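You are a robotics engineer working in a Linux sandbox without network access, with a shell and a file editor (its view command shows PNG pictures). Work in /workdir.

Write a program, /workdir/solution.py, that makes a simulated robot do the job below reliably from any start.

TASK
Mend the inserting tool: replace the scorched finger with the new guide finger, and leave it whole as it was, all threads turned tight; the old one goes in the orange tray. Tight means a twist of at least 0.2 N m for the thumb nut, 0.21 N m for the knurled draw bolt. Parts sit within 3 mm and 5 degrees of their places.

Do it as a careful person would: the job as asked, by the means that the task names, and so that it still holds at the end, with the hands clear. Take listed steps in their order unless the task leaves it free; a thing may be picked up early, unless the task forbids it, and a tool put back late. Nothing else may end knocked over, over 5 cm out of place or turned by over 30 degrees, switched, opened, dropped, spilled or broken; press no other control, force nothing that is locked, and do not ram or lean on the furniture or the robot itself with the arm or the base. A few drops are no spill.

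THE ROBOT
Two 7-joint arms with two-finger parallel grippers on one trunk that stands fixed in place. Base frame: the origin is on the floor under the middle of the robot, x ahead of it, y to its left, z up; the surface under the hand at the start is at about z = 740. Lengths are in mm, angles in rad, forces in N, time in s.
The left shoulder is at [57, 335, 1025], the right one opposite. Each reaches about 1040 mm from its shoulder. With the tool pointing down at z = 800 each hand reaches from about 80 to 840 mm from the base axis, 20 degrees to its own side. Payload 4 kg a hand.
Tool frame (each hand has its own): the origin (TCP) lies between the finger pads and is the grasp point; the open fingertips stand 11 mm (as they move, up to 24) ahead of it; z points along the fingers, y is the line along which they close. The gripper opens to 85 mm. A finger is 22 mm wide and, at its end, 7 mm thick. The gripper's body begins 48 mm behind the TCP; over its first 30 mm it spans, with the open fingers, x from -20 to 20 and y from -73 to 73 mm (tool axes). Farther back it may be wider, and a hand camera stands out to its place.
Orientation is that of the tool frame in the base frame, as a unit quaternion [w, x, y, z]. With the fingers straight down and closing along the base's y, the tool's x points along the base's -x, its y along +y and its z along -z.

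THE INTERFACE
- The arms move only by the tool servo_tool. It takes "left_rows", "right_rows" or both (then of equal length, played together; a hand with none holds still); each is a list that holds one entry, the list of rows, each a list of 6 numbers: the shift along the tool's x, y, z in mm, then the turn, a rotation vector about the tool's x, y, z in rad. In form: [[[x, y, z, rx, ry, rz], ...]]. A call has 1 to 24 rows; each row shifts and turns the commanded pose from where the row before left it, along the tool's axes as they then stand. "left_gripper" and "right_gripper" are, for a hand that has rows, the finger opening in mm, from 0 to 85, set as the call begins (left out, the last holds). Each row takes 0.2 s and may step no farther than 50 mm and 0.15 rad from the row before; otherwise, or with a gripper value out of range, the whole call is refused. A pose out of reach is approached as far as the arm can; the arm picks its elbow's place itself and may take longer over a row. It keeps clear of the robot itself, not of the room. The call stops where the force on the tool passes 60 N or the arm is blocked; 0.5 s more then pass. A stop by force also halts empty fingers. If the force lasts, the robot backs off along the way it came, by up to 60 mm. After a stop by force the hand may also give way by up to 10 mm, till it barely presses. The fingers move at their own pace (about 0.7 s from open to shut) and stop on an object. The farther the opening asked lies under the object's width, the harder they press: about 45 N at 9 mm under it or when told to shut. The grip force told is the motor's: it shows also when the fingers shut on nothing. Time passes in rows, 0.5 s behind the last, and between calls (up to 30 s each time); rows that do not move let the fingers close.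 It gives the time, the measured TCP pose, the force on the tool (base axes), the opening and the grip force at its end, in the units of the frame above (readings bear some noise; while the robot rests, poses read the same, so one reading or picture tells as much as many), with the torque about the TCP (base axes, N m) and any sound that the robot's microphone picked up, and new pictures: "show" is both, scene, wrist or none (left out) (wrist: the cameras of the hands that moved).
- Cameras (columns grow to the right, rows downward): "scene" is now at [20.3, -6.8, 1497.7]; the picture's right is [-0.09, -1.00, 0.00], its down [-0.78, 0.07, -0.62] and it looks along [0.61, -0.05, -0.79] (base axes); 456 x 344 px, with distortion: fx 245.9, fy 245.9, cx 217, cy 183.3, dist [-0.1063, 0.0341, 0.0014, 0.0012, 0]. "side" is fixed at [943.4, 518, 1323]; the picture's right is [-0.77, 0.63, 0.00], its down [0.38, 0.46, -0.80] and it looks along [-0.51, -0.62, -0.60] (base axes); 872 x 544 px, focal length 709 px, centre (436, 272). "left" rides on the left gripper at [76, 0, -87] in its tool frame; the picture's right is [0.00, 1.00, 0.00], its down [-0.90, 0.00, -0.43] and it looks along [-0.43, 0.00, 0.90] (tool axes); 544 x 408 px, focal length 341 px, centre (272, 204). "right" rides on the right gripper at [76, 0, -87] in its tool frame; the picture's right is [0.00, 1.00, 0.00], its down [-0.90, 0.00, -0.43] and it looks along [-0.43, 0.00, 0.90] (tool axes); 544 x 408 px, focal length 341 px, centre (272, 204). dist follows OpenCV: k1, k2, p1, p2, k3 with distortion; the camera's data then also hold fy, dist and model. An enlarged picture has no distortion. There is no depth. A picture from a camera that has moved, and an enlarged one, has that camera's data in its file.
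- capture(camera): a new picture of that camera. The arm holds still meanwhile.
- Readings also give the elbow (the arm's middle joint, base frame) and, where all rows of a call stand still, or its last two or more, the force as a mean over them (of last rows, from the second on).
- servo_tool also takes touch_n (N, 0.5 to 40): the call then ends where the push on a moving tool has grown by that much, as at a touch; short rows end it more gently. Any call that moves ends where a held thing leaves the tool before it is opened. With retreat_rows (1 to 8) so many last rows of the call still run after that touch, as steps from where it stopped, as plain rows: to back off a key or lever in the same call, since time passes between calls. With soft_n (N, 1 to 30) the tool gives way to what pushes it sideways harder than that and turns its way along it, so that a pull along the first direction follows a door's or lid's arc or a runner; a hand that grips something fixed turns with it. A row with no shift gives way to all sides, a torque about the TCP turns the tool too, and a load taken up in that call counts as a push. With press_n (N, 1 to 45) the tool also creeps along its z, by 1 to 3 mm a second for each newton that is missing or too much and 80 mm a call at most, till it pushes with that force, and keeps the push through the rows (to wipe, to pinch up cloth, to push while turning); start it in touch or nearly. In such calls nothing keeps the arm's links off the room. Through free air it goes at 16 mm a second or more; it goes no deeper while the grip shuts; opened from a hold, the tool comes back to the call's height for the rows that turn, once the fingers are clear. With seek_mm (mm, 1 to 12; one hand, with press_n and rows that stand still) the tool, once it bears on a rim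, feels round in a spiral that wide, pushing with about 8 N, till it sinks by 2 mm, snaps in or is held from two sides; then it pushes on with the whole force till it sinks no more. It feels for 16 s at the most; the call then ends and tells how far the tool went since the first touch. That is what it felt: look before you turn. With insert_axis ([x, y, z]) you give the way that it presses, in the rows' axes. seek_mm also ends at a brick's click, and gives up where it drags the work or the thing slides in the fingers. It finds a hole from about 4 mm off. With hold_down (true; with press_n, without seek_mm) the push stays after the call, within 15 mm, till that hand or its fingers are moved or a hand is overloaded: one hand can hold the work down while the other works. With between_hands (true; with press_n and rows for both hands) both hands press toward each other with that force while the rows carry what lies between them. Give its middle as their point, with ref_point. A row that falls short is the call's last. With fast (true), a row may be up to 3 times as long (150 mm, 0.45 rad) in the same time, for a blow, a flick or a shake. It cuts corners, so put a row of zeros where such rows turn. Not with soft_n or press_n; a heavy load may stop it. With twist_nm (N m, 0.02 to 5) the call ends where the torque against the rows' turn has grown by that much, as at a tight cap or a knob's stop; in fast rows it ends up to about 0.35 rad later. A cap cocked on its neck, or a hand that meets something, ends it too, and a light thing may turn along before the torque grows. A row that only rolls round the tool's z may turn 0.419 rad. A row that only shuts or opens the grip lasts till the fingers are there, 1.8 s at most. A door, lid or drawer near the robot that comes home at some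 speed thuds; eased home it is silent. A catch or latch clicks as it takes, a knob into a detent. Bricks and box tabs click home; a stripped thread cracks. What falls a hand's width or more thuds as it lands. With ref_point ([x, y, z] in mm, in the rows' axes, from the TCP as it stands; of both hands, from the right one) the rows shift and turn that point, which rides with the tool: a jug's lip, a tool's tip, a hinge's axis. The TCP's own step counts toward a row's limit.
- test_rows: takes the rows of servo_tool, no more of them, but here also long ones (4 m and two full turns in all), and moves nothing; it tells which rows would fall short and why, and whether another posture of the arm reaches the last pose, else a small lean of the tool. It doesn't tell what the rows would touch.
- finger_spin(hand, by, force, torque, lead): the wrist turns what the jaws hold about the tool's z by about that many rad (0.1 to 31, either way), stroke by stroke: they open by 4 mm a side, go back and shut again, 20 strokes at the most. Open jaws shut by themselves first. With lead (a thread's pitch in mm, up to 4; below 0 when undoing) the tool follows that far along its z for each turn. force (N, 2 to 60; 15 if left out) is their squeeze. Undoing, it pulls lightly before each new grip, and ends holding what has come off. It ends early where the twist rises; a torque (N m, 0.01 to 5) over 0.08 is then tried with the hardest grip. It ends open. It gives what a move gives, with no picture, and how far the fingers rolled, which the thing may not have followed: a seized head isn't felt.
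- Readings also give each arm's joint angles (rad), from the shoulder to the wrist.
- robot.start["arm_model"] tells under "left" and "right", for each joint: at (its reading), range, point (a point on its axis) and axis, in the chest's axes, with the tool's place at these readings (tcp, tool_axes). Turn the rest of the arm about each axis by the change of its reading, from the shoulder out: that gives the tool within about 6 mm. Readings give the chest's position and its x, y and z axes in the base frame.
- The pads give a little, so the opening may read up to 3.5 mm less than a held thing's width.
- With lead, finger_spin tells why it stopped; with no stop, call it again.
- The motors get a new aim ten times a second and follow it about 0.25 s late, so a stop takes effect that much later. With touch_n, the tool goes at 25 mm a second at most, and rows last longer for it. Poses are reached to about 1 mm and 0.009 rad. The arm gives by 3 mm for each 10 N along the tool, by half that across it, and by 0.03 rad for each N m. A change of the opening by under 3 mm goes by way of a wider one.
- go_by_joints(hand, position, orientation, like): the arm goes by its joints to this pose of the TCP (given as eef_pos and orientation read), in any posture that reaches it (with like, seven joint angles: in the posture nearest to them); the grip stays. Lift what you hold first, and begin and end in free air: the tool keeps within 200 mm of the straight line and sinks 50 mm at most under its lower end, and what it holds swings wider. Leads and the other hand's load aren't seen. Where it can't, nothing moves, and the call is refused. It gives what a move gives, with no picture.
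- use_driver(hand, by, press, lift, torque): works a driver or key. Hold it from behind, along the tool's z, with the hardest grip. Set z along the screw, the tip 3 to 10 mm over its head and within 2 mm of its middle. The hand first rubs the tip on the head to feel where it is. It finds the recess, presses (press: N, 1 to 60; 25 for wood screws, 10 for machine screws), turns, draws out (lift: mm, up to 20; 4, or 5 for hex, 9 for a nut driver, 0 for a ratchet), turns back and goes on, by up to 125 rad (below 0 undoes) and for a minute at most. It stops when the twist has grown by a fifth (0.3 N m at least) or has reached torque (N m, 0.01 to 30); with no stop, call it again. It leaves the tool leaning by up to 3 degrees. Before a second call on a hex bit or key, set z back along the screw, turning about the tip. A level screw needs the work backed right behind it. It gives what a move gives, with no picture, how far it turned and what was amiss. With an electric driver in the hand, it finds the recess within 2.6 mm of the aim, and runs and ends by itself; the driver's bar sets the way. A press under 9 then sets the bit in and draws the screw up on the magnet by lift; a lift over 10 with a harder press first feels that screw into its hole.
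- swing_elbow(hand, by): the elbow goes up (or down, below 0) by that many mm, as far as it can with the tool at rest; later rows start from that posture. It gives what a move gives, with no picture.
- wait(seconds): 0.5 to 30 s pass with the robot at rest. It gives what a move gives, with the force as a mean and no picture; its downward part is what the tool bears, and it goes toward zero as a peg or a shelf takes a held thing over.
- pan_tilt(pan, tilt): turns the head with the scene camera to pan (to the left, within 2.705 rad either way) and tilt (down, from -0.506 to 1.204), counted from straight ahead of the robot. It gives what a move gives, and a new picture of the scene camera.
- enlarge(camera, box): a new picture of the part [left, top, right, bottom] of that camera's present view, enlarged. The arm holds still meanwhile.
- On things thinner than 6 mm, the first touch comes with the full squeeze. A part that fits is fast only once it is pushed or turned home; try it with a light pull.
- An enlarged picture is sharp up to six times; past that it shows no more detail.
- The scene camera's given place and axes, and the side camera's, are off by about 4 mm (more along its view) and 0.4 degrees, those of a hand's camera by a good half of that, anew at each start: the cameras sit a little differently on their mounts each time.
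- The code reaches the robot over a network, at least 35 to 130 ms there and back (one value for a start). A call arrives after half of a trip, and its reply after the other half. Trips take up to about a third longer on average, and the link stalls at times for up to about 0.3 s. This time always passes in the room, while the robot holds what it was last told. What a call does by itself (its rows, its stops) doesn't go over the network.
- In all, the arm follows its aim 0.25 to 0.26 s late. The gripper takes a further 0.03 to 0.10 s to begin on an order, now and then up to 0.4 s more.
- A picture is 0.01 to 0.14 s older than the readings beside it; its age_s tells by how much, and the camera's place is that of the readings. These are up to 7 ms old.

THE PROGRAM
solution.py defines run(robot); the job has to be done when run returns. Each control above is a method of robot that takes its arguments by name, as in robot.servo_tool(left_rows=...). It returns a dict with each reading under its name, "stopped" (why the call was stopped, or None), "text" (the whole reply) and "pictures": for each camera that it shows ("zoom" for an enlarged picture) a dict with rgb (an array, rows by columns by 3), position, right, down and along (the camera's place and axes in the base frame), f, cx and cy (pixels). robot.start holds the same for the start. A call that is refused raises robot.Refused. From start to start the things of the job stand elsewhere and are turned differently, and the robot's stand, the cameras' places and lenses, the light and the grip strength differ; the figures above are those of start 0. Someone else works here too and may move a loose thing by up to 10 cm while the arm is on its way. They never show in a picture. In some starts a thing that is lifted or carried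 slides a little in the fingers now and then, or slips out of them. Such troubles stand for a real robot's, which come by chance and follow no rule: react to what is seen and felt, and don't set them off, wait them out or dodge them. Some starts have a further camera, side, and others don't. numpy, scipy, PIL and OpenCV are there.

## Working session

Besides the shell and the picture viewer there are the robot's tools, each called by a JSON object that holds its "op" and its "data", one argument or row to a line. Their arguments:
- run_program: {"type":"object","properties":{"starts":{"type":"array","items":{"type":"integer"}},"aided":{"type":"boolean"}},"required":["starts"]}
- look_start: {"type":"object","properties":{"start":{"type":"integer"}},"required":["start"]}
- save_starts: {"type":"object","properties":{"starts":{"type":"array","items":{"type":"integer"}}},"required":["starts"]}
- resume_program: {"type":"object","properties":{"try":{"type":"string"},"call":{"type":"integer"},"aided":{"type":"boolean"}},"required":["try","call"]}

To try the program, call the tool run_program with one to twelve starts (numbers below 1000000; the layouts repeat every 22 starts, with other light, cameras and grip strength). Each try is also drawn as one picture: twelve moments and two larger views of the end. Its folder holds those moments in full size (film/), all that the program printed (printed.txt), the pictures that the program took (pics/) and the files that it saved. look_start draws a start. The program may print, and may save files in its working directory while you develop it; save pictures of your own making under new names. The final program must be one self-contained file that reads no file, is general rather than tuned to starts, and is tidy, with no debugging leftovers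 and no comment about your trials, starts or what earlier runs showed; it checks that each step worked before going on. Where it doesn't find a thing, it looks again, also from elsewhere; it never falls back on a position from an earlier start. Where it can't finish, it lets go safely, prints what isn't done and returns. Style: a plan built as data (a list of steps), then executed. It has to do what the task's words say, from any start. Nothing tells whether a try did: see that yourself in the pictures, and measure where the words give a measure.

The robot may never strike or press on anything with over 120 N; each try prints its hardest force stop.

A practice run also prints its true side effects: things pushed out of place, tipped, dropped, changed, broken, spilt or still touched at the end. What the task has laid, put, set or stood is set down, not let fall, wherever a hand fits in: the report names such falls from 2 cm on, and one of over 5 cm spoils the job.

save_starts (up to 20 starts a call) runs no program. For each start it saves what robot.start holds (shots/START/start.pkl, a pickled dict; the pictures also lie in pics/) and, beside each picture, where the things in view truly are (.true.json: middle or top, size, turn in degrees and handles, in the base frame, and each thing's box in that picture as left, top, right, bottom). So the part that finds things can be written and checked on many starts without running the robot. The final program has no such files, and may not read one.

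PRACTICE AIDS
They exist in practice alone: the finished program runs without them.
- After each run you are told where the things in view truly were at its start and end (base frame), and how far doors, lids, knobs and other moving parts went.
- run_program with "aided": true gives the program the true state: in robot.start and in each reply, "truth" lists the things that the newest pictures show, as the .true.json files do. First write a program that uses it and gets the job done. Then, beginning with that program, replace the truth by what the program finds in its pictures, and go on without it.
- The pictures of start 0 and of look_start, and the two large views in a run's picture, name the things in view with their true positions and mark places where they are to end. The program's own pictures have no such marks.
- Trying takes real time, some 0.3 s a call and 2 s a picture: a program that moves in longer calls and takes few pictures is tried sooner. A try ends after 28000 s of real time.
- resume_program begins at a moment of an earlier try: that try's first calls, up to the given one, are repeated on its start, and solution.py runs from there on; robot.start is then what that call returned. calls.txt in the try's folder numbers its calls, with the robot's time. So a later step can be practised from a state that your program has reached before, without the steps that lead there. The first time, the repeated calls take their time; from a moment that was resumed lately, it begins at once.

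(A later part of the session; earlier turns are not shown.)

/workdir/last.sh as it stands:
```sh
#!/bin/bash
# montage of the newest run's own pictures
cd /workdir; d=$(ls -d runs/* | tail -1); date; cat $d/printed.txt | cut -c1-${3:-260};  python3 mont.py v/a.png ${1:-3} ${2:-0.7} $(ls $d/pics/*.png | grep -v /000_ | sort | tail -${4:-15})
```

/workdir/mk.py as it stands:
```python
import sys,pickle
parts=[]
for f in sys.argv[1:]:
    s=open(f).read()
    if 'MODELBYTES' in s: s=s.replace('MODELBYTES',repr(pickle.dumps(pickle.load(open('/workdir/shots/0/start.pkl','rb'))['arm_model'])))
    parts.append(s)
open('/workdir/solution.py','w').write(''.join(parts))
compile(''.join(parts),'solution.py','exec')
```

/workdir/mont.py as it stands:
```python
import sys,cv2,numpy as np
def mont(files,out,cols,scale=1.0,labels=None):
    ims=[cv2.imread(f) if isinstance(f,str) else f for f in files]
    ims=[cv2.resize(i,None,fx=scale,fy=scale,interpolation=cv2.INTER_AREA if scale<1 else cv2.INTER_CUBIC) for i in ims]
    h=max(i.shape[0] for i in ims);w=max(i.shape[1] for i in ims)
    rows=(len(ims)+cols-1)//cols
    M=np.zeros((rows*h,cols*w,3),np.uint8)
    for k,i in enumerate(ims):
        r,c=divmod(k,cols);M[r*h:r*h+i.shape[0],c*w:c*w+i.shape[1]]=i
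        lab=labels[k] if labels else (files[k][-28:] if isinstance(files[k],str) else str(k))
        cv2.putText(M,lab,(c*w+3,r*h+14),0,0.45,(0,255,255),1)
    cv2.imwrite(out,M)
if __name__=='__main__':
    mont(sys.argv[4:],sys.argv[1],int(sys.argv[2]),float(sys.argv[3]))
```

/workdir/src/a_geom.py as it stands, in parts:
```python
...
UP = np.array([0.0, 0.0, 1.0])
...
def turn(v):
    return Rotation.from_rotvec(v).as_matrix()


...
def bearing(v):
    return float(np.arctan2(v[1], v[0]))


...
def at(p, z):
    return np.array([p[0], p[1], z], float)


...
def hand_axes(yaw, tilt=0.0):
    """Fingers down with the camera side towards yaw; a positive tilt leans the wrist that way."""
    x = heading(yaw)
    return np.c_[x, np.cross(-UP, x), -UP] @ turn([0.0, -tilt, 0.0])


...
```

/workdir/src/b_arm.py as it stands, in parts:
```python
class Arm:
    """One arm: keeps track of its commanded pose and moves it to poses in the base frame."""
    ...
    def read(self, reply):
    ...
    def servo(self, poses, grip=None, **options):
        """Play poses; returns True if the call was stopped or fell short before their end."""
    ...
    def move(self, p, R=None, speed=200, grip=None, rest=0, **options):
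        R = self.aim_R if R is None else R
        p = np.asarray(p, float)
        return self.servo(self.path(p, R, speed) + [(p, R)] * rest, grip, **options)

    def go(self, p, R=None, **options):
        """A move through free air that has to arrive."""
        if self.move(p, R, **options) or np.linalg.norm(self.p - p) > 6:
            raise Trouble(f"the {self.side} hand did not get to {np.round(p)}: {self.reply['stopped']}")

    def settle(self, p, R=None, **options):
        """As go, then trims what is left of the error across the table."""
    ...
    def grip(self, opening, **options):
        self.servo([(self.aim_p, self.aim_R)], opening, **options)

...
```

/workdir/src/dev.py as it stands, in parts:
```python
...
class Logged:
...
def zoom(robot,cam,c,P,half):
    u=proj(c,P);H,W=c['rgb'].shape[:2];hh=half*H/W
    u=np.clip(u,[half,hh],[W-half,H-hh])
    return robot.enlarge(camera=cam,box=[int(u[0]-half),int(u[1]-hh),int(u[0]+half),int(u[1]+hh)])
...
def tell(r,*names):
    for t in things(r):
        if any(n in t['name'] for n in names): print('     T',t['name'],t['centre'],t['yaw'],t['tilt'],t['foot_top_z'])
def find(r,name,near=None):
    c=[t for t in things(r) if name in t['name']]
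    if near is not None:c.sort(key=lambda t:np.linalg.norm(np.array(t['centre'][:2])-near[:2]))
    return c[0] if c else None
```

```bash
cd /workdir; ./last.sh 4 0.6 200 9| head -42; tail -2 $(ls -d runs/* | tail -1)/calls.txt
```

```text
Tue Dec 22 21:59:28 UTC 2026
  #1 capture side None
  #2 [727.0] servo l rows=3: p [ 564.5 -113.   999. ] lean [0. 0.] yaw -120.3 F [-0.4 -0.4 -0.6] T [0.01, 0.03, 0.0] op 29.9 0.1 j7 1.319 el [ 352  104 1226]
  #3 [731.7] servo l rows=19: p [ 330.3  480.1 1077.6] lean [-0.  -0.4] yaw 30.3 F [-0.9  0.6 -0.3] T [0.02, -0.02, 0.0] op 29.9 0.0 j7 -0.009 el [  60  336 1446]
  #4 [736.1] servo r rows=15 show=wrist gripper=18.0: p [ 663.9 -117.2  888.6] lean [-0.1 -0.1] yaw 89.7 F [-0.8  0.2  0.6] T [0.01, 0.04, -0.03] op 18.1 0.1 j7 1.059 el [ 399 -270 1266]
  #5 enlarge right [182, 100, 362, 235]
  #6 [738.2] servo r rows=3: p [ 665.1 -117.9  820.6] lean [-0.2 -0.1] yaw 89.7 F [-0.6 -0.5 -0.5] T [-0.01, 0.02, 0.0] op 18.1 0.0 j7 1.042 el [ 414 -270 1244]
  #7 [739.2] servo r rows=2: p [ 665.7 -116.7  821.1] lean [-0.1 -0.1] yaw 90.2 F [-0.5  0.9 -0.3] T [0.04, 0.0, 0.0] op 18.1 0.1 j7 1.049 el [ 415 -268 1240]
  #8 [740.2] servo r rows=2: p [ 665.8 -116.8  821.3] lean [-0.1 -0.1] yaw 90.2 F [0.2 0.2 0.4] T [0.0, 0.03, -0.01] op 18.1 0.1 j7 1.049 el [ 415 -268 1240]
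  #9 [741.5] servo r rows=1 gripper=0.0: p [ 665.6 -116.7  821.3] lean [-0.2 -0.1] yaw 90.2 F [-0.4 -0.2 -0.1] T [0.03, 0.07, 0.01] op 6.6 44.7 j7 1.051 el [ 415 -268 1240]
  #10 [743.2] servo r rows=5 show=wrist: p [ 665.5 -116.8  901.5] lean [0.2 0. ] yaw 90.2 F [-0.1 -0.2  0.1] T [0.0, -0.04, -0.01] op 6.6 44.6 j7 1.073 el [ 399 -269 1267]
  #11 enlarge right [182, 100, 362, 235]
  #12 [744.2] servo r rows=1: p [ 664.1 -116.7  940.6] lean [0.2 0. ] yaw 90.2 F [ 1.1 -1.2 -1. ] T [-0.01, 0.05, -0.02] op 6.6 44.3 j7 1.087 el [ 393 -268 1278]
  #13 [747.8] servo r rows=15: p [582. 113. 940.] lean [0.3 0.1] yaw -30.3 F [-0.4  0.3 -0.3] T [-0.02, 0.01, 0.01] op 6.6 44.2 j7 -1.23 el [ 348  -93 1227]
  #14 [749.0] servo r rows=3 show=wrist: p [581.3 114.  871.3] lean [0.1 0.1] yaw -30.0 F [-1.4 -0.5 -0.3] T [0.01, 0.0, 0.02] op 6.6 44.2 j7 -1.23 el [ 347  -94 1222]
  #15 enlarge right [182, 100, 362, 235]
(0, 0) true off [ 0.2 -0.3] z 835.3 F [ 0.2 -0.3 -0.2] [588.0, 111.0, 819.0] 0 [588.0, 110.0, 797.0] 0 150.0 stopped in row 6 (right hand): the force on the to
(1, 0) true off [ 0.9 -0.5] z 835.4 F [ 0.2  0.9 -1.1] [588.0, 111.0, 817.0] 0 [588.0, 110.0, 797.0] 0 150.0 stopped in row 6 (right hand): the force on the to
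(-1, 0) true off [-1.2  0. ] z 835.2 F [-0.9 -0.4  0.4] [589.0, 109.0, 817.0] 0 [588.0, 110.0, 797.0] 0 150.0 stopped in row 6 (right hand): the force on the to
(0, 1) true off [0.2 1.1] z 835.3 F [0.7 0.9 0.7] [587.0, 109.0, 818.0] 0 [587.0, 110.0, 797.0] 1 150.0 stopped in row 6 (right hand): the force on the to
(0, -1) true off [ 0.4 -1. ] z 835.4 F [-1.9 -0.6  1.4] [588.0, 111.0, 819.0] 0 [588.0, 110.0, 797.0] 0 150.0 stopped in row 6 (right hand): the force on the to
(2, 0) true off [ 2.1 -0.6] z 835.4 F [ 1.8 -1.8  1. ] [586.0, 112.0, 817.0] 0 [587.0, 111.0, 797.0] 0 150.0 stopped in row 6 (right hand): the force on the to
(-2, 0) true off [-2.2 -0.2] z 850.9 F [-1.7  0.1  0.4] [590.0, 109.0, 817.0] 0 [590.0, 109.0, 813.0] 0 150.0 stopped in row 4 (right hand): the force on the to
(0, 2) true off [0.1 2.3] z 835.5 F [0.9 3.  0.5] [586.0, 108.0, 818.0] 0 [587.0, 110.0, 797.0] 1 150.0 stopped in row 6 (right hand): the force on the to
(0, -2) true off [-0.6 -1.7] z 850.8 F [-0.2  0.2  1.4] [589.0, 111.0, 817.0] 0 [589.0, 112.0, 813.0] 0 150.0 stopped in row 4 (right hand): the force on the to
(3, 0) true off [ 3.2 -0. ] z 850.8 F [-1.2  0.3  0.3] [585.0, 112.0, 818.0] 0 [586.0, 112.0, 813.0] 0 150.0 stopped in row 4 (right hand): the force on the to
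(0, 3) true off [-0.2  3.2] z 850.8 F [-0.4 -0.6 -0.7] [587.0, 107.0, 817.0] 0 [587.0, 108.0, 813.0] 0 150.0 stopped in row 4 (right hand): the force on the to
(0, 0) true off [-0.2  0.4] z 835.3 F [ 0.3 -0.8  0. ] [588.0, 110.0, 817.0] 0 [588.0, 110.0, 797.0] 0 150.0 stopped in row 6 (right hand): the force on the to
  #16 enlarge side [362, 322, 502, 409]
  #17 [793.5] servo r rows=1 gripper=16.0: p [581.4 113.8 835.2] lean [0.3 0.3] yaw -30.0 F [-0.  -0.3  0.2] T [0.01, 0.03, 0.01] op 16.0 0.1 j7 -1.234 el [ 351  -93 1214]
  #18 [794.5] servo r rows=2 show=wrist: p [581.5 113.7 899.8] lean [0.3 0.4] yaw -30.0 F [ 0.3  0.2 -0.1] T [0.03, 0.03, 0.0] op 16.0 0.0 j7 -1.23 el [ 347  -99 1230]
  #19 enlarge side [362, 322, 502, 409]
  #20 [799.3] servo r rows=3: p [580.2 112.8 998.8] lean [0.7 0.5] yaw -30.1 F [-0.4 -0.1 -1.5] T [-0.03, 0.01, 0.0] op 16.0 0.0 j7 -1.22 el [ 357  -80 1190]
  #21 [803.7] servo r rows=17: p [ 330.7 -481.9 1082.3] lean [0.1 0.4] yaw -30.0 F [-0.7 -0.1  0.3] T [0.0, -0.02, 0.05] op 16.0 0.1 j7 0.161 el [  86 -294 1443]
175 799.3 s servo_tool
176 803.7 s servo_tool
```

View /workdir/v/a.png

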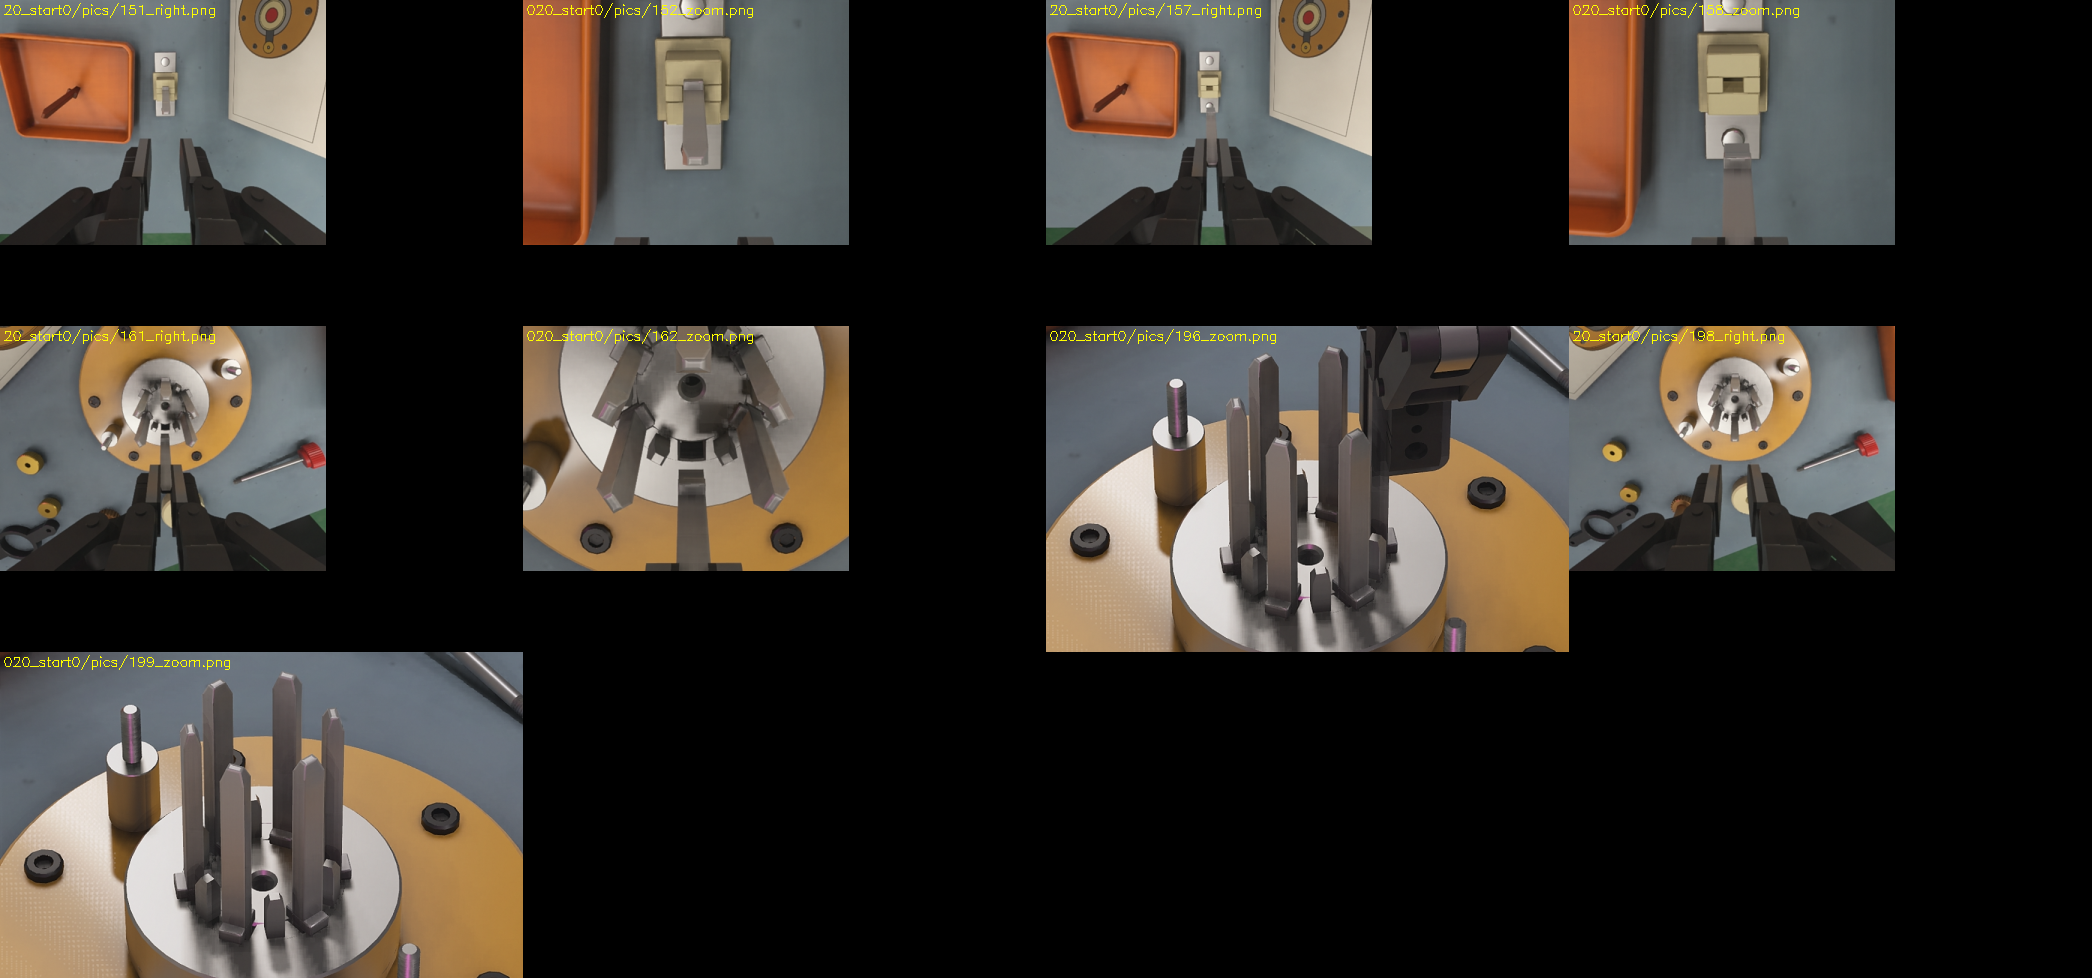

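```bash
cd /workdir; cat > e12.py <<'E'
def run(robot):
    lg=Logged(robot);L=Arm(lg,'left');side=lg.capture(camera='side')['pictures']['side']
    C=np.array([605,100,0.]);d=np.radians
    R=hand_axes(d(-90));P=np.array([531,390.5,0])
    L.go(at(P,900),R,grip=74);L.settle(at(P,762));L.grip(0);L.go(at(P,890));L.go(at(C,890))
    L.robot=robot
    for o in [(0,0,0),(1.5,0,0),(0,1.5,0),(0,-2.5,0),(-2.5,0,0),(0,0,1),(0,0,-2),(0,0,0)]:
        P=C+[o[0],o[1],0];Q=hand_axes(d(-90+o[2]))
        L.settle(at(P,864),Q,speed=100);e=L.p-C
        t=find(L.reply,'ring')
        L.move(at(P,795),speed=25,touch_n=8)
        t2=find(L.reply,'ring')
        print(o,'true off',e[:2],'z',L.p[2],'F',L.force,t['centre'],t['yaw'],t['tilt'],t2['centre'],t2['tilt'],t2['yaw'],(L.reply['stopped'] or '')[:50])
    L.robot=lg
    L.grip(74);L.go(at(C,900),speed=100);tell(zoom(lg,'side',side,at(C,800),70),'ring')
    R=hand_axes(d(-25))
    N,P=np.array([605,162,0.]),np.array([560,299.3,0])
    L.go(at(P,900),R,grip=40);L.settle(at(P,767));L.grip(0);L.go(at(P,890));L.go(at(N,890));L.settle(at(N,835))
    L.robot=robot
    for o in [(0,0),(1,0),(0,1.5),(-2,0),(0,-3),(0,0)]:
        Q=N+[o[0],o[1],0]
        L.settle(at(Q,831));e=L.p-N
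        L.move(at(Q,815),speed=12,touch_n=4)
        t2=find(L.reply,'nut',N)
        print(o,'true off',e[:2],'z',L.p[2],'F',L.force,t2['centre'],t2['tilt'],t2['yaw'],(L.reply['stopped'] or '')[:50])
    L.robot=lg
    zoom(lg,'side',side,at(N,800),50)
E
python3 mk.py src/a_geom.py src/b_arm.py src/dev.py e12.py
```

```text
(no output)
```

{"op": "resume_program", "data": {
  "try": "runs/020_start0",
  "call": 176,
  "aided": true
}}

```text
start 0: the program ran to its end; ended at 907 s after 65 calls; force stops 0; side effects: it nut is still touched; picture: runs/021_start0/film.png
truly, at the start (base frame, mm): guide finger middle [605.0, 80.0, 797.0], turned -90.0 degrees; guide finger middle [622.0, 90.0, 797.0], turned -30.0 degrees; guide finger middle [622.0, 110.0, 797.0], turned 30.0 degrees; guide finger middle [605.0, 120.0, 797.0], turned 90.0 degrees; guide finger middle [665.0, -110.0, 783.0], turned -90.0 degrees; guide finger middle [588.0, 90.0, 797.0], turned -150.0 degrees; clamp ring middle [605.0, 100.0, 784.0], turned -90.0 degrees; bronze stripper middle [605.0, 100.0, 814.0], turned -90.0 degrees; guide cap middle [605.0, 100.0, 839.0], turned -90.0 degrees; thumb nut middle [605.0, 162.0, 798.0], turned -90.0 degrees; thumb nut middle [605.0, 38.0, 799.0], turned -90.0 degrees; knurled draw bolt middle [605.0, 100.0, 818.0], turned -90.0 degrees; scorched finger middle [588.0, 110.0, 797.0], turned 150.0 degrees; orange tray top [564.0, -111.0, 744.0], turned -5.0 degrees; orange tray middle [564.0, -111.0, 755.0], turned -5.0 degrees; inserting tool leaflet middle [814.0, 70.0, 873.0], turned -83.0 degrees
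truly, at the end (base frame, mm): guide finger middle [605.0, 81.0, 797.0], turned -90.0 degrees; guide finger middle [622.0, 90.0, 797.0], turned -30.0 degrees; guide finger middle [622.0, 110.0, 797.0], turned 29.0 degrees; guide finger middle [605.0, 120.0, 797.0], turned 90.0 degrees; guide finger middle [588.0, 110.0, 797.0], turned 149.0 degrees; guide finger middle [588.0, 90.0, 797.0], turned -151.0 degrees; clamp ring middle [605.0, 101.0, 784.0], turned -90.0 degrees; bronze stripper middle [501.0, 251.0, 776.0], turned -91.0 degrees; guide cap middle [470.0, 151.0, 750.0], turned -90.0 degrees; thumb nut middle [607.0, 161.0, 805.0], turned -101.0 degrees; thumb nut middle [621.0, 271.0, 748.0], turned -98.0 degrees; knurled draw bolt middle [471.0, 30.0, 749.0], turned -2.0 degrees; scorched finger middle [564.0, -111.0, 783.0], turned 150.0 degrees; orange tray top [564.0, -111.0, 744.0], turned -5.0 degrees; inserting tool leaflet middle [814.0, 70.0, 873.0], turned -83.0 degrees; orange tray middle [564.0, -111.0, 755.0], turned -5.0 degrees
2 -0.2] T [0.05, -0.03, 0.0] op 73.9 0.1 j7 1.045 el [ 378  239 1288]
  #9 [870.5] servo l rows=5: p [606.1 101.2 901.4] lean [0.1 0.2] yaw -89.9 F [-0.4 -0.2 -0.4] T [0.0, 0.03, 0.02] op 73.9 0.0 j7 1.063 el [ 350  248 1320]
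  #10 enlarge side [362, 322, 502, 409]
     T clamp ring [605.0, 101.0, 784.0] -90.0 0 [778.0, 790.0]
  #11 [873.1] servo l rows=9 gripper=40.0: p [559.6 298.8 898.5] lean [-0.1 -0.4] yaw -25.3 F [0.3 0.5 0. ] T [0.04, 0.02, -0.02] op 40.0 0.1 j7 0.414 el [ 293  317 1372]
  #12 [874.7] servo l rows=5: p [561.1 300.3 767.5] lean [-0.3 -0.3] yaw -25.4 F [ 0.6  0.7 -0.6] T [0.01, -0.04, 0.0] op 40.0 0.1 j7 0.424 el [ 362  318 1319]
  #13 [875.7] servo l rows=2: p [559.9 298.5 767.3] lean [-0.2 -0.3] yaw -25.4 F [ 0.1 -0.7  0.1] T [0.0, -0.02, 0.03] op 40.0 0.1 j7 0.421 el [ 364  313 1319]
  #14 [876.8] servo l rows=2: p [560.2 299.9 767.6] lean [-0.2 -0.3] yaw -25.4 F [ 0.1 -0.7  0.4] T [-0.02, -0.02, 0.0] op 40.0 0.0 j7 0.422 el [ 359  314 1319]
  #15 [878.0] servo l rows=1 gripper=0.0: p [560.2 299.9 767.5] lean [-0.2 -0.3] yaw -25.0 F [-0.   0.  -0.1] T [0.01, -0.04, 0.0] op 25.1 44.5 j7 0.415 el [ 359  314 1319]
  #16 [879.5] servo l rows=4: p [559.8 300.2 888.6] lean [-0.3 -0.3] yaw -25.0 F [-0.5 -0.2 -0.7] T [0.0, -0.01, 0.03] op 25.1 44.6 j7 0.403 el [ 300  319 1373]
  #17 [880.9] servo l rows=4: p [606.6 162.1 888.9] lean [-0.2 -0.2] yaw -25.0 F [ 0.7  0.  -0.1] T [-0.05, 0.02, -0.01] op 25.1 45.2 j7 0.173 el [ 335  244 1331]
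  #18 [882.1] servo l rows=3: p [605.3 161.7 835.6] lean [-0.2 -0.3] yaw -25.0 F [-0.8  0.4 -0.1] T [0.03, 0.01, 0.0] op 25.1 44.5 j7 0.176 el [ 353  240 1313]
(0, 0) true off [-0.6  0. ] z 822.8 F [-0.3  2.4 -1. ] [605.0, 162.0, 804.0] 0 -99.0 stopped in row 5 (left hand): the force on the too
(1, 0) true off [1.6 0. ] z 822.7 F [-2.7 -0.6  0.6] [605.0, 162.0, 804.0] 0 -99.0 stopped in row 5 (left hand): the force on the too
(0, 1.5) true off [-0.4  1.4] z 822.2 F [-0.3 -3.2 -1.5] [605.0, 163.0, 804.0] 0 -102.0 stopped in row 6 (left hand): the force on the too
(-2, 0) true off [-2.4 -0.5] z 821.8 F [-0.1  2.5  1.1] [605.0, 162.0, 804.0] 0 -101.0 stopped in row 7 (left hand): the force on the too
(0, -3) true off [ 0.3 -3.4] z 823.2 F [-0.6  0.4  0.5] [606.0, 158.0, 806.0] 0 -101.0 stopped in row 6 (left hand): the force on the too
(0, 0) true off [ 0.5 -0.4] z 822.8 F [-0.9  0.2 -0.7] [607.0, 161.0, 805.0] 0 -101.0 stopped in row 6 (left hand): the force on the too
  #19 enlarge side [421, 368, 521, 431]
```

```bash
cd /workdir; ./last.sh 4 0.6 200 2| grep -v '  #'; tail -2 $(ls -d runs/* | tail -1)/calls.txt
```

```text
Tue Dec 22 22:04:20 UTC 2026
(0, 0, 0) true off [-0.3 -0.1] z 799.6 F [-2.1  0.   3.9] [605.0, 100.0, 849.0] -90.0 0 [606.0, 101.0, 784.0] 0 -90.0 
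(1.5, 0, 0) true off [1.3 0.4] z 818.9 F [-0.1 -0.2  0. ] [606.0, 101.0, 848.0] -90.0 0 [608.0, 100.0, 803.0] 0 -90.0 stopped in row 12 (left hand): the force on the to
(0, 1.5, 0) true off [0.  1.6] z 799.8 F [-0.1  0.3  0.1] [605.0, 102.0, 847.0] -90.0 0 [606.0, 101.0, 784.0] 0 -90.0 stopped in row 14 (left hand): the force on the to
(0, -2.5, 0) true off [ 0.5 -1.8] z 799.7 F [0.  2.7 1.4] [605.0, 98.0, 847.0] -90.0 0 [605.0, 100.0, 784.0] 0 -90.0 stopped in row 14 (left hand): the force on the to
(-2.5, 0, 0) true off [-2.7 -0.6] z 818.4 F [1.8 0.3 0.1] [602.0, 100.0, 849.0] -90.0 0 [602.0, 100.0, 803.0] 0 -91.0 stopped in row 12 (left hand): the force on the to
(0, 0, 1) true off [0.1 0.1] z 799.6 F [-0.2  0.3  1.7] [605.0, 100.0, 847.0] -89.0 1 [605.0, 100.0, 784.0] 0 -89.0 stopped in row 14 (left hand): the force on the to
(0, 0, -2) true off [0.1 0. ] z 818.5 F [ 2.  -0.1 -1.1] [605.0, 100.0, 848.0] -92.0 0 [606.0, 100.0, 803.0] 4 -92.0 stopped in row 12 (left hand): the force on the to
(0, 0, 0) true off [ 0.2 -0.7] z 808.7 F [-0.6 -2.   0.6] [605.0, 100.0, 849.0] -90.0 8 [606.0, 100.0, 793.0] 8 -90.0 stopped in row 14 (left hand): the force on the to
     T clamp ring [605.0, 101.0, 784.0] -90.0 0 [778.0, 790.0]
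(0, 0) true off [-0.6  0. ] z 822.8 F [-0.3  2.4 -1. ] [605.0, 162.0, 804.0] 0 -99.0 stopped in row 5 (left hand): the force on the too
(1, 0) true off [1.6 0. ] z 822.7 F [-2.7 -0.6  0.6] [605.0, 162.0, 804.0] 0 -99.0 stopped in row 5 (left hand): the force on the too
(0, 1.5) true off [-0.4  1.4] z 822.2 F [-0.3 -3.2 -1.5] [605.0, 163.0, 804.0] 0 -102.0 stopped in row 6 (left hand): the force on the too
(-2, 0) true off [-2.4 -0.5] z 821.8 F [-0.1  2.5  1.1] [605.0, 162.0, 804.0] 0 -101.0 stopped in row 7 (left hand): the force on the too
(0, -3) true off [ 0.3 -3.4] z 823.2 F [-0.6  0.4  0.5] [606.0, 158.0, 806.0] 0 -101.0 stopped in row 6 (left hand): the force on the too
(0, 0) true off [ 0.5 -0.4] z 822.8 F [-0.9  0.2 -0.7] [607.0, 161.0, 805.0] 0 -101.0 stopped in row 6 (left hand): the force on the too
240 906.6 s servo_tool
241 906.7 s enlarge
```

```bash
cd /workdir; awk '$2>880' runs/021_start0/calls.txt | head -8; cat > e13.py <<'E'
def run(robot):
    lg=Logged(robot);L=Arm(lg,'left');side=lg.capture(camera='side')['pictures']['side']
    N=np.array([605,162,0.]);d=np.radians
    def nut():
        t=find(L.reply,'nut',N);print('      nut',t['centre'],t['yaw'],t['tilt'])
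    L.settle(at(N,831));L.move(at(N,815),speed=12,touch_n=4);nut()
    z=L.p[2]
    # own strokes
    y0=bearing(L.R[:,0])
    def roll(a,dz=0,step=0.41,**k):
        n=int(np.ceil(abs(a)/step));p,R=L.aim_p,L.aim_R
        return L.servo([(p+UP*dz*i/n,R@turn([0,0,a*i/n])) for i in range(1,n+1)],**k)
    L.move(at(N,z-1));nut()
    roll(2.2,twist_nm=0.15);nut()
    for i in range(10):
        L.grip(33);roll(-4.6);L.move(at(N,z-1-(2.2+4.6*(i+0.5))/6.283),grip=20);
        s=roll(4.6,twist_nm=0.15);nut()
        if s:break
    for i in range(8):
        roll(0.02);nut()
        if abs(L.torque[2])>0.4:break
E
python3 mk.py src/a_geom.py src/b_arm.py src/dev.py e13.py
```

```text
220 880.9 s servo_tool
221 882.1 s servo_tool
222 883.1 s servo_tool
223 884.8 s servo_tool
224 885.8 s servo_tool
225 886.9 s servo_tool
226 887.9 s servo_tool
227 889.5 s servo_tool
```

{"op": "resume_program", "data": {
  "try": "runs/021_start0",
  "call": 221,
  "aided": true
}}

```text
start 0: the program ran to its end; ended at 981 s after 45 calls; force stops 0; side effects: it nut is still touched; picture: runs/022_start0/film.png
truly, at the start (base frame, mm): guide finger middle [605.0, 80.0, 797.0], turned -90.0 degrees; guide finger middle [622.0, 90.0, 797.0], turned -30.0 degrees; guide finger middle [622.0, 110.0, 797.0], turned 30.0 degrees; guide finger middle [605.0, 120.0, 797.0], turned 90.0 degrees; guide finger middle [665.0, -110.0, 783.0], turned -90.0 degrees; guide finger middle [588.0, 90.0, 797.0], turned -150.0 degrees; clamp ring middle [605.0, 100.0, 784.0], turned -90.0 degrees; bronze stripper middle [605.0, 100.0, 814.0], turned -90.0 degrees; guide cap middle [605.0, 100.0, 839.0], turned -90.0 degrees; thumb nut middle [605.0, 162.0, 798.0], turned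 -90.0 degrees; thumb nut middle [605.0, 38.0, 799.0], turned -90.0 degrees; knurled draw bolt middle [605.0, 100.0, 818.0], turned -90.0 degrees; scorched finger middle [588.0, 110.0, 797.0], turned 150.0 degrees; orange tray top [564.0, -111.0, 744.0], turned -5.0 degrees; orange tray middle [564.0, -111.0, 755.0], turned -5.0 degrees; inserting tool leaflet middle [814.0, 70.0, 873.0], turned -83.0 degrees
truly, at the end (base frame, mm): guide finger middle [605.0, 81.0, 797.0], turned -90.0 degrees; guide finger middle [622.0, 90.0, 797.0], turned -30.0 degrees; guide finger middle [622.0, 110.0, 797.0], turned 29.0 degrees; guide finger middle [605.0, 120.0, 797.0], turned 92.0 degrees; guide finger middle [588.0, 110.0, 797.0], turned 149.0 degrees; guide finger middle [588.0, 90.0, 797.0], turned -151.0 degrees; clamp ring middle [604.0, 100.0, 784.0], turned -90.0 degrees; bronze stripper middle [501.0, 251.0, 776.0], turned -91.0 degrees; guide cap middle [470.0, 151.0, 750.0], turned -90.0 degrees; thumb nut middle [605.0, 162.0, 798.0], turned -16.0 degrees; thumb nut middle [621.0, 271.0, 748.0], turned -98.0 degrees; knurled draw bolt middle [471.0, 30.0, 749.0], turned -2.0 degrees; scorched finger middle [564.0, -111.0, 783.0], turned 150.0 degrees; orange tray top [564.0, -111.0, 744.0], turned -5.0 degrees; inserting tool leaflet middle [814.0, 70.0, 873.0], turned -83.0 degrees; orange tray middle [564.0, -111.0, 755.0], turned -5.0 degrees
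3.0 j7 1.695 el [ 432  410 1208]
      nut [605.0, 162.0, 799.0] 89.0 0
  #34 [966.3] servo l rows=1 gripper=33.0: p [605.2 162.2 816. ] lean [-0.1  0.1] yaw -151.2 F [-0.1 -0.  -0.1] T [-0.01, 0.0, -0.02] op 32.8 0.0 j7 1.693 el [ 430  411 1207]
  #35 [970.8] servo l rows=12: p [604.9 161.6 815.3] lean [-0.1 -0.1] yaw 112.6 F [-0.1 -0.4  0.1] T [0.04, 0.0, -0.02] op 32.8 0.0 j7 -1.705 el [ 323   91 1248]
  #36 [971.8] servo l rows=1 gripper=20.0: p [605.2 162.  815.2] lean [-0.1 -0.1] yaw 112.6 F [-1.   0.4  1.6] T [0.0, 0.03, -0.02] op 25.8 21.2 j7 -1.703 el [ 329   93 1249]
  #37 [974.2] servo l rows=12 twist_nm=0.15: p [605.7 162.2 814.9] lean [-0.5  0.1] yaw 7.9 F [ 0.7 -0.5  0.9] T [-0.04, 0.03, -0.01] op 24.9 19.5 j7 -0.424 el [ 363  242 1304] stopped in row 6 (left hand): the torque grew by the amount asked; the commanded pose is now the measured one
      nut [605.0, 162.0, 798.0] -7.0 0
  #38 [975.0] servo l rows=1: p [605.7 162.2 814.9] lean [-0.5  0.1] yaw 6.9 F [ 2.5 -0.7 -0.2] T [0.01, 0.02, 0.03] op 24.9 19.3 j7 -0.412 el [ 363  242 1301]
      nut [605.0, 162.0, 798.0] -8.0 0
  #39 [975.8] servo l rows=1: p [605.7 162.2 814.9] lean [-0.5  0.1] yaw 5.7 F [ 3.3 -0.4 -0.2] T [0.01, 0.04, 0.03] op 24.9 19.7 j7 -0.393 el [ 362  247 1302]
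      nut [605.0, 162.0, 798.0] -10.0 0
  #40 [976.6] servo l rows=1: p [605.7 162.2 814.9] lean [-0.5  0.1] yaw 4.5 F [2.9 0.3 0.1] T [0.02, 0.05, 0.0] op 24.9 20.1 j7 -0.377 el [ 362  247 1302]
      nut [605.0, 162.0, 798.0] -11.0 0
  #41 [977.4] servo l rows=1: p [605.6 162.1 814.9] lean [-0.5  0.2] yaw 3.6 F [ 2.6 -0.1  2.1] T [0.11, 0.02, 0.0] op 24.9 19.7 j7 -0.363 el [ 366  246 1305]
      nut [605.0, 162.0, 798.0] -12.0 0
  #42 [978.3] servo l rows=1: p [605.6 162.1 814.9] lean [-0.3  0.2] yaw 2.2 F [ 2.7 -0.5  1.9] T [0.02, 0.04, 0.02] op 24.9 19.8 j7 -0.346 el [ 364  245 1304]
      nut [605.0, 162.0, 798.0] -13.0 0
  #43 [979.1] servo l rows=1: p [605.6 162.1 814.9] lean [-0.3  0.2] yaw 1.0 F [2.1 0.1 1.2] T [0.0, 0.04, 0.04] op 24.9 20.0 j7 -0.328 el [ 364  245 1304]
      nut [605.0, 162.0, 798.0] -14.0 0
  #44 [979.9] servo l rows=1: p [605.6 162.1 814.9] lean [-0.3  0.2] yaw 0.0 F [ 3.6 -1.1  0.8] T [-0.04, 0.03, 0.02] op 24.9 19.1 j7 -0.314 el [ 362  248 1304]
      nut [605.0, 162.0, 798.0] -15.0 0
  #45 [980.7] servo l rows=1: p [605.6 162.1 814.9] lean [-0.3  0.2] yaw -1.3 F [2.7 0.5 1.3] T [0.01, 0.07, -0.01] op 24.9 19.9 j7 -0.295 el [ 362  248 1305]
      nut [605.0, 162.0, 798.0] -16.0 0
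```

```bash
cd /workdir; ./last.sh 4 0.6 190 1| sed 's/el \[.*\]//'; tail -2 $(ls -d runs/* | tail -1)/calls.txt
```

```text
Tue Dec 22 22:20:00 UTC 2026
  #1 capture side None
  #2 [883.3] servo l rows=2: p [604.7 162.1 830.5] lean [-0.3 -0.3] yaw -25.0 F [ 0.1 -1.5  0.3] T [-0.01, 0.02, -0.02] op 24.7 44.6 j7 0.178 
  #3 [885.1] servo l rows=7 touch_n=4: p [604.  162.9 822.1] lean [-0.2 -0.4] yaw -25.0 F [-0.9  1.9  0.5] T [-0.02, 0.0, -0.04] op 24.7 45.2 j7 0.178  stopped in row 6 (l
      nut [605.0, 162.0, 804.0] -100.0 0
  #4 [885.9] servo l rows=1: p [604.  162.9 822. ] lean [-0.3 -0.3] yaw -25.0 F [-3.2  4.3  1.8] T [-0.05, -0.02, -0.03] op 24.7 44.8 j7 0.178 
      nut [605.0, 162.0, 804.0] -100.0 0
  #5 [888.3] servo l rows=6 twist_nm=0.15: p [605.8 162.6 821.7] lean [0.2 0.2] yaw -151.1 F [2.3 0.7 1.2] T [0.15, -0.14, 0.04] op 24.7 44.3 j7 1.773 
      nut [605.0, 162.0, 804.0] 134.0 0
  #6 [889.3] servo l rows=1 gripper=33.0: p [604.5 161.3 820.1] lean [-0.1 -0. ] yaw -151.0 F [0.3 0.4 0.2] T [0.03, 0.0, -0.01] op 32.7 0.0 j7 1.775 
  #7 [893.6] servo l rows=12: p [604.9 160.7 822. ] lean [-0.1 -0.2] yaw 112.4 F [ 0.4 -0.6 -1.3] T [-0.01, 0.01, 0.01] op 32.7 0.2 j7 -1.644 
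  #8 [894.6] servo l rows=1 gripper=20.0: p [605.3 161.3 822. ] lean [-0.1 -0.2] yaw 112.4 F [-0.3 -0.1  2.3] T [0.0, -0.02, 0.01] op 25.5 20.9 j7 -1.642 
  #9 [898.9] servo l rows=12 twist_nm=0.15: p [605.9 162.7 820.5] lean [-0.3  0.1] yaw -151.0 F [-2.1  1.8  0.2] T [0.12, 0.05, 0.03] op 25.2 19.7 j7 1.751 
      nut [605.0, 162.0, 803.0] -133.0 0
  #10 [899.9] servo l rows=1 gripper=33.0: p [605.9 161.7 820.7] lean [-0.3 -0.1] yaw -151.2 F [-0.7  0.3 -0.1] T [-0.01, -0.01, -0.01] op 33.2 0.1 j7 1.752 
  #11 [904.2] servo l rows=12: p [604.9 162.  820.4] lean [ 0.1 -0.2] yaw 112.6 F [-1.1 -0.1  0. ] T [-0.04, -0.08, 0.0] op 33.2 0.0 j7 -1.623 
  #12 [905.1] servo l rows=1 gripper=20.0: p [605.2 161.6 820.3] lean [ 0.1 -0.2] yaw 112.4 F [ 1.4 -0.4  1.6] T [-0.03, -0.05, -0.01] op 25.6 22.0 j7 -1.623 
  #13 [909.4] servo l rows=12 twist_nm=0.15: p [605.5 162.8 819.4] lean [0. 0.] yaw -151.5 F [-0.4  3.1  0.6] T [0.14, 0.01, -0.02] op 25.6 21.6 j7 1.794 
      nut [605.0, 162.0, 802.0] -38.0 0
  #14 [910.4] servo l rows=1 gripper=33.0: p [605.4 161.3 819.3] lean [-0.1 -0. ] yaw -151.4 F [0.1 0.6 0.1] T [0.02, 0.02, -0.01] op 32.9 0.0 j7 1.792 
  #15 [915.6] servo l rows=12: p [603.7 163.3 819.2] lean [-0.1 -0.2] yaw 112.3 F [ 0.1 -0.1  0.2] T [-0.01, 0.0, 0.01] op 32.9 0.0 j7 -1.7 
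  #16 [916.6] servo l rows=1 gripper=20.0: p [604.7 162.5 819.9] lean [-0.1 -0.2] yaw 112.3 F [-0.4  0.2  3. ] T [-0.01, 0.03, 0.0] op 25.9 23.1 j7 -1.702 
  #17 [921.0] servo l rows=12 twist_nm=0.15: p [604.6 162.1 819. ] lean [-0.1 -0.1] yaw -151.4 F [ 3.3 -0.5 -0.1] T [0.06, 0.03, 0.03] op 25.9 23.3 j7 1.7 
      nut [605.0, 162.0, 802.0] 60.0 0
  #18 [922.8] servo l rows=1 gripper=33.0: p [604.1 161.5 818.8] lean [ 0.  -0.1] yaw -151.0 F [ 0.6  0.1 -0.1] T [0.0, -0.02, 0.01] op 32.8 0.1 j7 1.691 
  #19 [927.1] servo l rows=12: p [605.2 161.9 819.9] lean [ 0.1 -0.1] yaw 112.8 F [0.  0.9 0.4] T [-0.01, 0.03, 0.0] op 32.8 0.0 j7 -1.606 
  #20 [928.1] servo l rows=1 gripper=20.0: p [605.1 161.8 818.9] lean [ 0.1 -0.1] yaw 112.2 F [-0.5 -0.5  1.2] T [0.02, 0.01, 0.0] op 25.5 21.7 j7 -1.597 
  #21 [932.5] servo l rows=12 twist_nm=0.15: p [605.3 162.5 817.5] lean [-0.2 -0.2] yaw -151.5 F [-1.2  2.6 -0.3] T [0.01, 0.06, 0.03] op 25.3 20.2 j7 1.782 
      nut [605.0, 162.0, 801.0] 162.0 0
  #22 [934.0] servo l rows=1 gripper=33.0: p [605.6 161.4 817.8] lean [-0.2 -0.1] yaw -151.2 F [-0.8  1.1 -0.3] T [0.01, 0.03, 0.0] op 33.3 0.1 j7 1.777 
  #23 [938.4] servo l rows=12: p [604.3 161.8 817.5] lean [ 0.1 -0.1] yaw 112.3 F [ 0.3 -0.6  0.6] T [0.05, -0.01, 0.0] op 33.3 0.1 j7 -1.62 
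  #24 [939.4] servo l rows=1 gripper=20.0: p [605.1 162.3 817.2] lean [-0.2  0.1] yaw 112.6 F [-1.6  1.1  1.7] T [0.05, -0.07, 0.0] op 25.8 21.2 j7 -1.63 
  #25 [943.8] servo l rows=12 twist_nm=0.15: p [604.9 162.1 816.5] lean [-0.3 -0.1] yaw -151.2 F [-0.2  1.6 -0.5] T [-0.05, 0.04, 0.04] op 25.4 21.3 j7 1.789 
      nut [605.0, 162.0, 800.0] -103.0 0
  #26 [944.8] servo l rows=1 gripper=33.0: p [604.1 161.9 816.9] lean [-0.3 -0.1] yaw -151.2 F [ 0.1  0.3 -0.5] T [0.02, -0.05, -0.01] op 33.1 0.1 j7 1.787 
  #27 [949.3] servo l rows=12: p [605.6 162.4 817.7] lean [-0.1 -0.1] yaw 112.7 F [-0.3  0.8  0. ] T [-0.05, -0.03, -0.01] op 33.1 0.1 j7 -1.703 
  #28 [950.3] servo l rows=1 gripper=20.0: p [605.2 161.9 817.4] lean [-0.1 -0.1] yaw 112.6 F [-0.6  0.2  3. ] T [0.02, -0.01, -0.02] op 25.6 21.3 j7 -1.703 
  #29 [954.6] servo l rows=12 twist_nm=0.15: p [605.  162.3 816.5] lean [-0.1  0.1] yaw -151.4 F [-0.4  1.6 -0.6] T [-0.03, 0.04, 0.05] op 25.6 21.5 j7 1.698 
      nut [605.0, 162.0, 799.0] -9.0 0
  #30 [955.6] servo l rows=1 gripper=33.0: p [605.  161.2 817. ] lean [-0.1 -0. ] yaw -151.0 F [-0.1  1.   0. ] T [0.01, 0.02, -0.03] op 32.5 0.1 j7 1.695 
  #31 [960.0] servo l rows=12: p [605.7 162.1 817.4] lean [ 0.1 -0.3] yaw 112.4 F [-0.1 -0.6  0.5] T [0.0, 0.05, -0.02] op 32.5 0.0 j7 -1.698 
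  #32 [961.0] servo l rows=1 gripper=20.0: p [605.2 162.1 816.9] lean [-0.1 -0.3] yaw 112.3 F [-1.  -0.2  4. ] T [0.0, 0.03, 0.05] op 25.8 22.7 j7 -1.696 
  #33 [965.3] servo l rows=12 twist_nm=0.15: p [605.2 162.2 816. ] lean [0. 0.] yaw -151.3 F [0.5 0.1 0.2] T [0.07, -0.01, -0.05] op 25.8 23.0 j7 1.695 
      nut [605.0, 162.0, 799.0] 89.0 0
  #34 [966.3] servo l rows=1 gripper=33.0: p [605.2 162.2 816. ] lean [-0.1  0.1] yaw -151.2 F [-0.1 -0.  -0.1] T [-0.01, 0.0, -0.02] op 32.8 0.0 j7 1.693 
  #35 [970.8] servo l rows=12: p [604.9 161.6 815.3] lean [-0.1 -0.1] yaw 112.6 F [-0.1 -0.4  0.1] T [0.04, 0.0, -0.02] op 32.8 0.0 j7 -1.705 
  #36 [971.8] servo l rows=1 gripper=20.0: p [605.2 162.  815.2] lean [-0.1 -0.1] yaw 112.6 F [-1.   0.4  1.6] T [0.0, 0.03, -0.02] op 25.8 21.2 j7 -1.703 
  #37 [974.2] servo l rows=12 twist_nm=0.15: p [605.7 162.2 814.9] lean [-0.5  0.1] yaw 7.9 F [ 0.7 -0.5  0.9] T [-0.04, 0.03, -0.01] op 24.9 19.5 j7 -0.424  stopped in ro
      nut [605.0, 162.0, 798.0] -7.0 0
  #38 [975.0] servo l rows=1: p [605.7 162.2 814.9] lean [-0.5  0.1] yaw 6.9 F [ 2.5 -0.7 -0.2] T [0.01, 0.02, 0.03] op 24.9 19.3 j7 -0.412 
      nut [605.0, 162.0, 798.0] -8.0 0
  #39 [975.8] servo l rows=1: p [605.7 162.2 814.9] lean [-0.5  0.1] yaw 5.7 F [ 3.3 -0.4 -0.2] T [0.01, 0.04, 0.03] op 24.9 19.7 j7 -0.393 
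      nut [605.0, 162.0, 798.0] -10.0 0
  #40 [976.6] servo l rows=1: p [605.7 162.2 814.9] lean [-0.5  0.1] yaw 4.5 F [2.9 0.3 0.1] T [0.02, 0.05, 0.0] op 24.9 20.1 j7 -0.377 
      nut [605.0, 162.0, 798.0] -11.0 0
  #41 [977.4] servo l rows=1: p [605.6 162.1 814.9] lean [-0.5  0.2] yaw 3.6 F [ 2.6 -0.1  2.1] T [0.11, 0.02, 0.0] op 24.9 19.7 j7 -0.363 
      nut [605.0, 162.0, 798.0] -12.0 0
  #42 [978.3] servo l rows=1: p [605.6 162.1 814.9] lean [-0.3  0.2] yaw 2.2 F [ 2.7 -0.5  1.9] T [0.02, 0.04, 0.02] op 24.9 19.8 j7 -0.346 
      nut [605.0, 162.0, 798.0] -13.0 0
  #43 [979.1] servo l rows=1: p [605.6 162.1 814.9] lean [-0.3  0.2] yaw 1.0 F [2.1 0.1 1.2] T [0.0, 0.04, 0.04] op 24.9 20.0 j7 -0.328 
      nut [605.0, 162.0, 798.0] -14.0 0
  #44 [979.9] servo l rows=1: p [605.6 162.1 814.9] lean [-0.3  0.2] yaw 0.0 F [ 3.6 -1.1  0.8] T [-0.04, 0.03, 0.02] op 24.9 19.1 j7 -0.314 
      nut [605.0, 162.0, 798.0] -15.0 0
  #45 [980.7] servo l rows=1: p [605.6 162.1 814.9] lean [-0.3  0.2] yaw -1.3 F [2.7 0.5 1.3] T [0.01, 0.07, -0.01] op 24.9 19.9 j7 -0.295 
      nut [605.0, 162.0, 798.0] -16.0 0
265 979.9 s servo_tool
266 980.7 s servo_tool
```

```bash
cd /workdir; cat > e14.py <<'E'
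def run(robot):
    lg=Logged(robot);L=Arm(lg,'left');side=lg.capture(camera='side')['pictures']['side']
    N=np.array([605,162,0.]);d=np.radians
    def nut():
        t=find(L.reply,'nut',N);return t['centre'],t['yaw']
    def roll(a,dz=0,step=0.41,rest=0,**k):
        n=int(np.ceil(abs(a)/step));p,R=L.aim_p,L.aim_R
        P=[(p+UP*dz*i/n,R@turn([0,0,a*i/n])) for i in range(1,n+1)]
        return L.servo(P+P[-1:]*rest,**k)
    L.grip(0);L.robot=robot
    for i in range(40):
        roll(0.05,rest=3);print(i,'yaw %.1f'%np.degrees(bearing(L.R[:,0])),nut(),L.torque.tolist(),L.force,L.opening)
        if i==0: print(L.reply['text'],list(L.reply))
        if abs(L.torque[2])>0.45:break
    for i in range(4):
        L.read(robot.wait(seconds=1));print(L.torque.tolist())
    print(L.reply['text'])
    L.robot=lg
    L.grip(33);roll(-1);L.grip(0);L.robot=robot
    for i in range(10):
        roll(0.009,rest=3);print(i,'yaw %.1f'%np.degrees(bearing(L.R[:,0])),nut(),L.torque.tolist(),L.force,L.opening,L.reply.get('sound'))
        if abs(L.torque[2])>0.5:break
E
python3 mk.py src/a_geom.py src/b_arm.py src/dev.py e14.py
```

```text
(no output)
```

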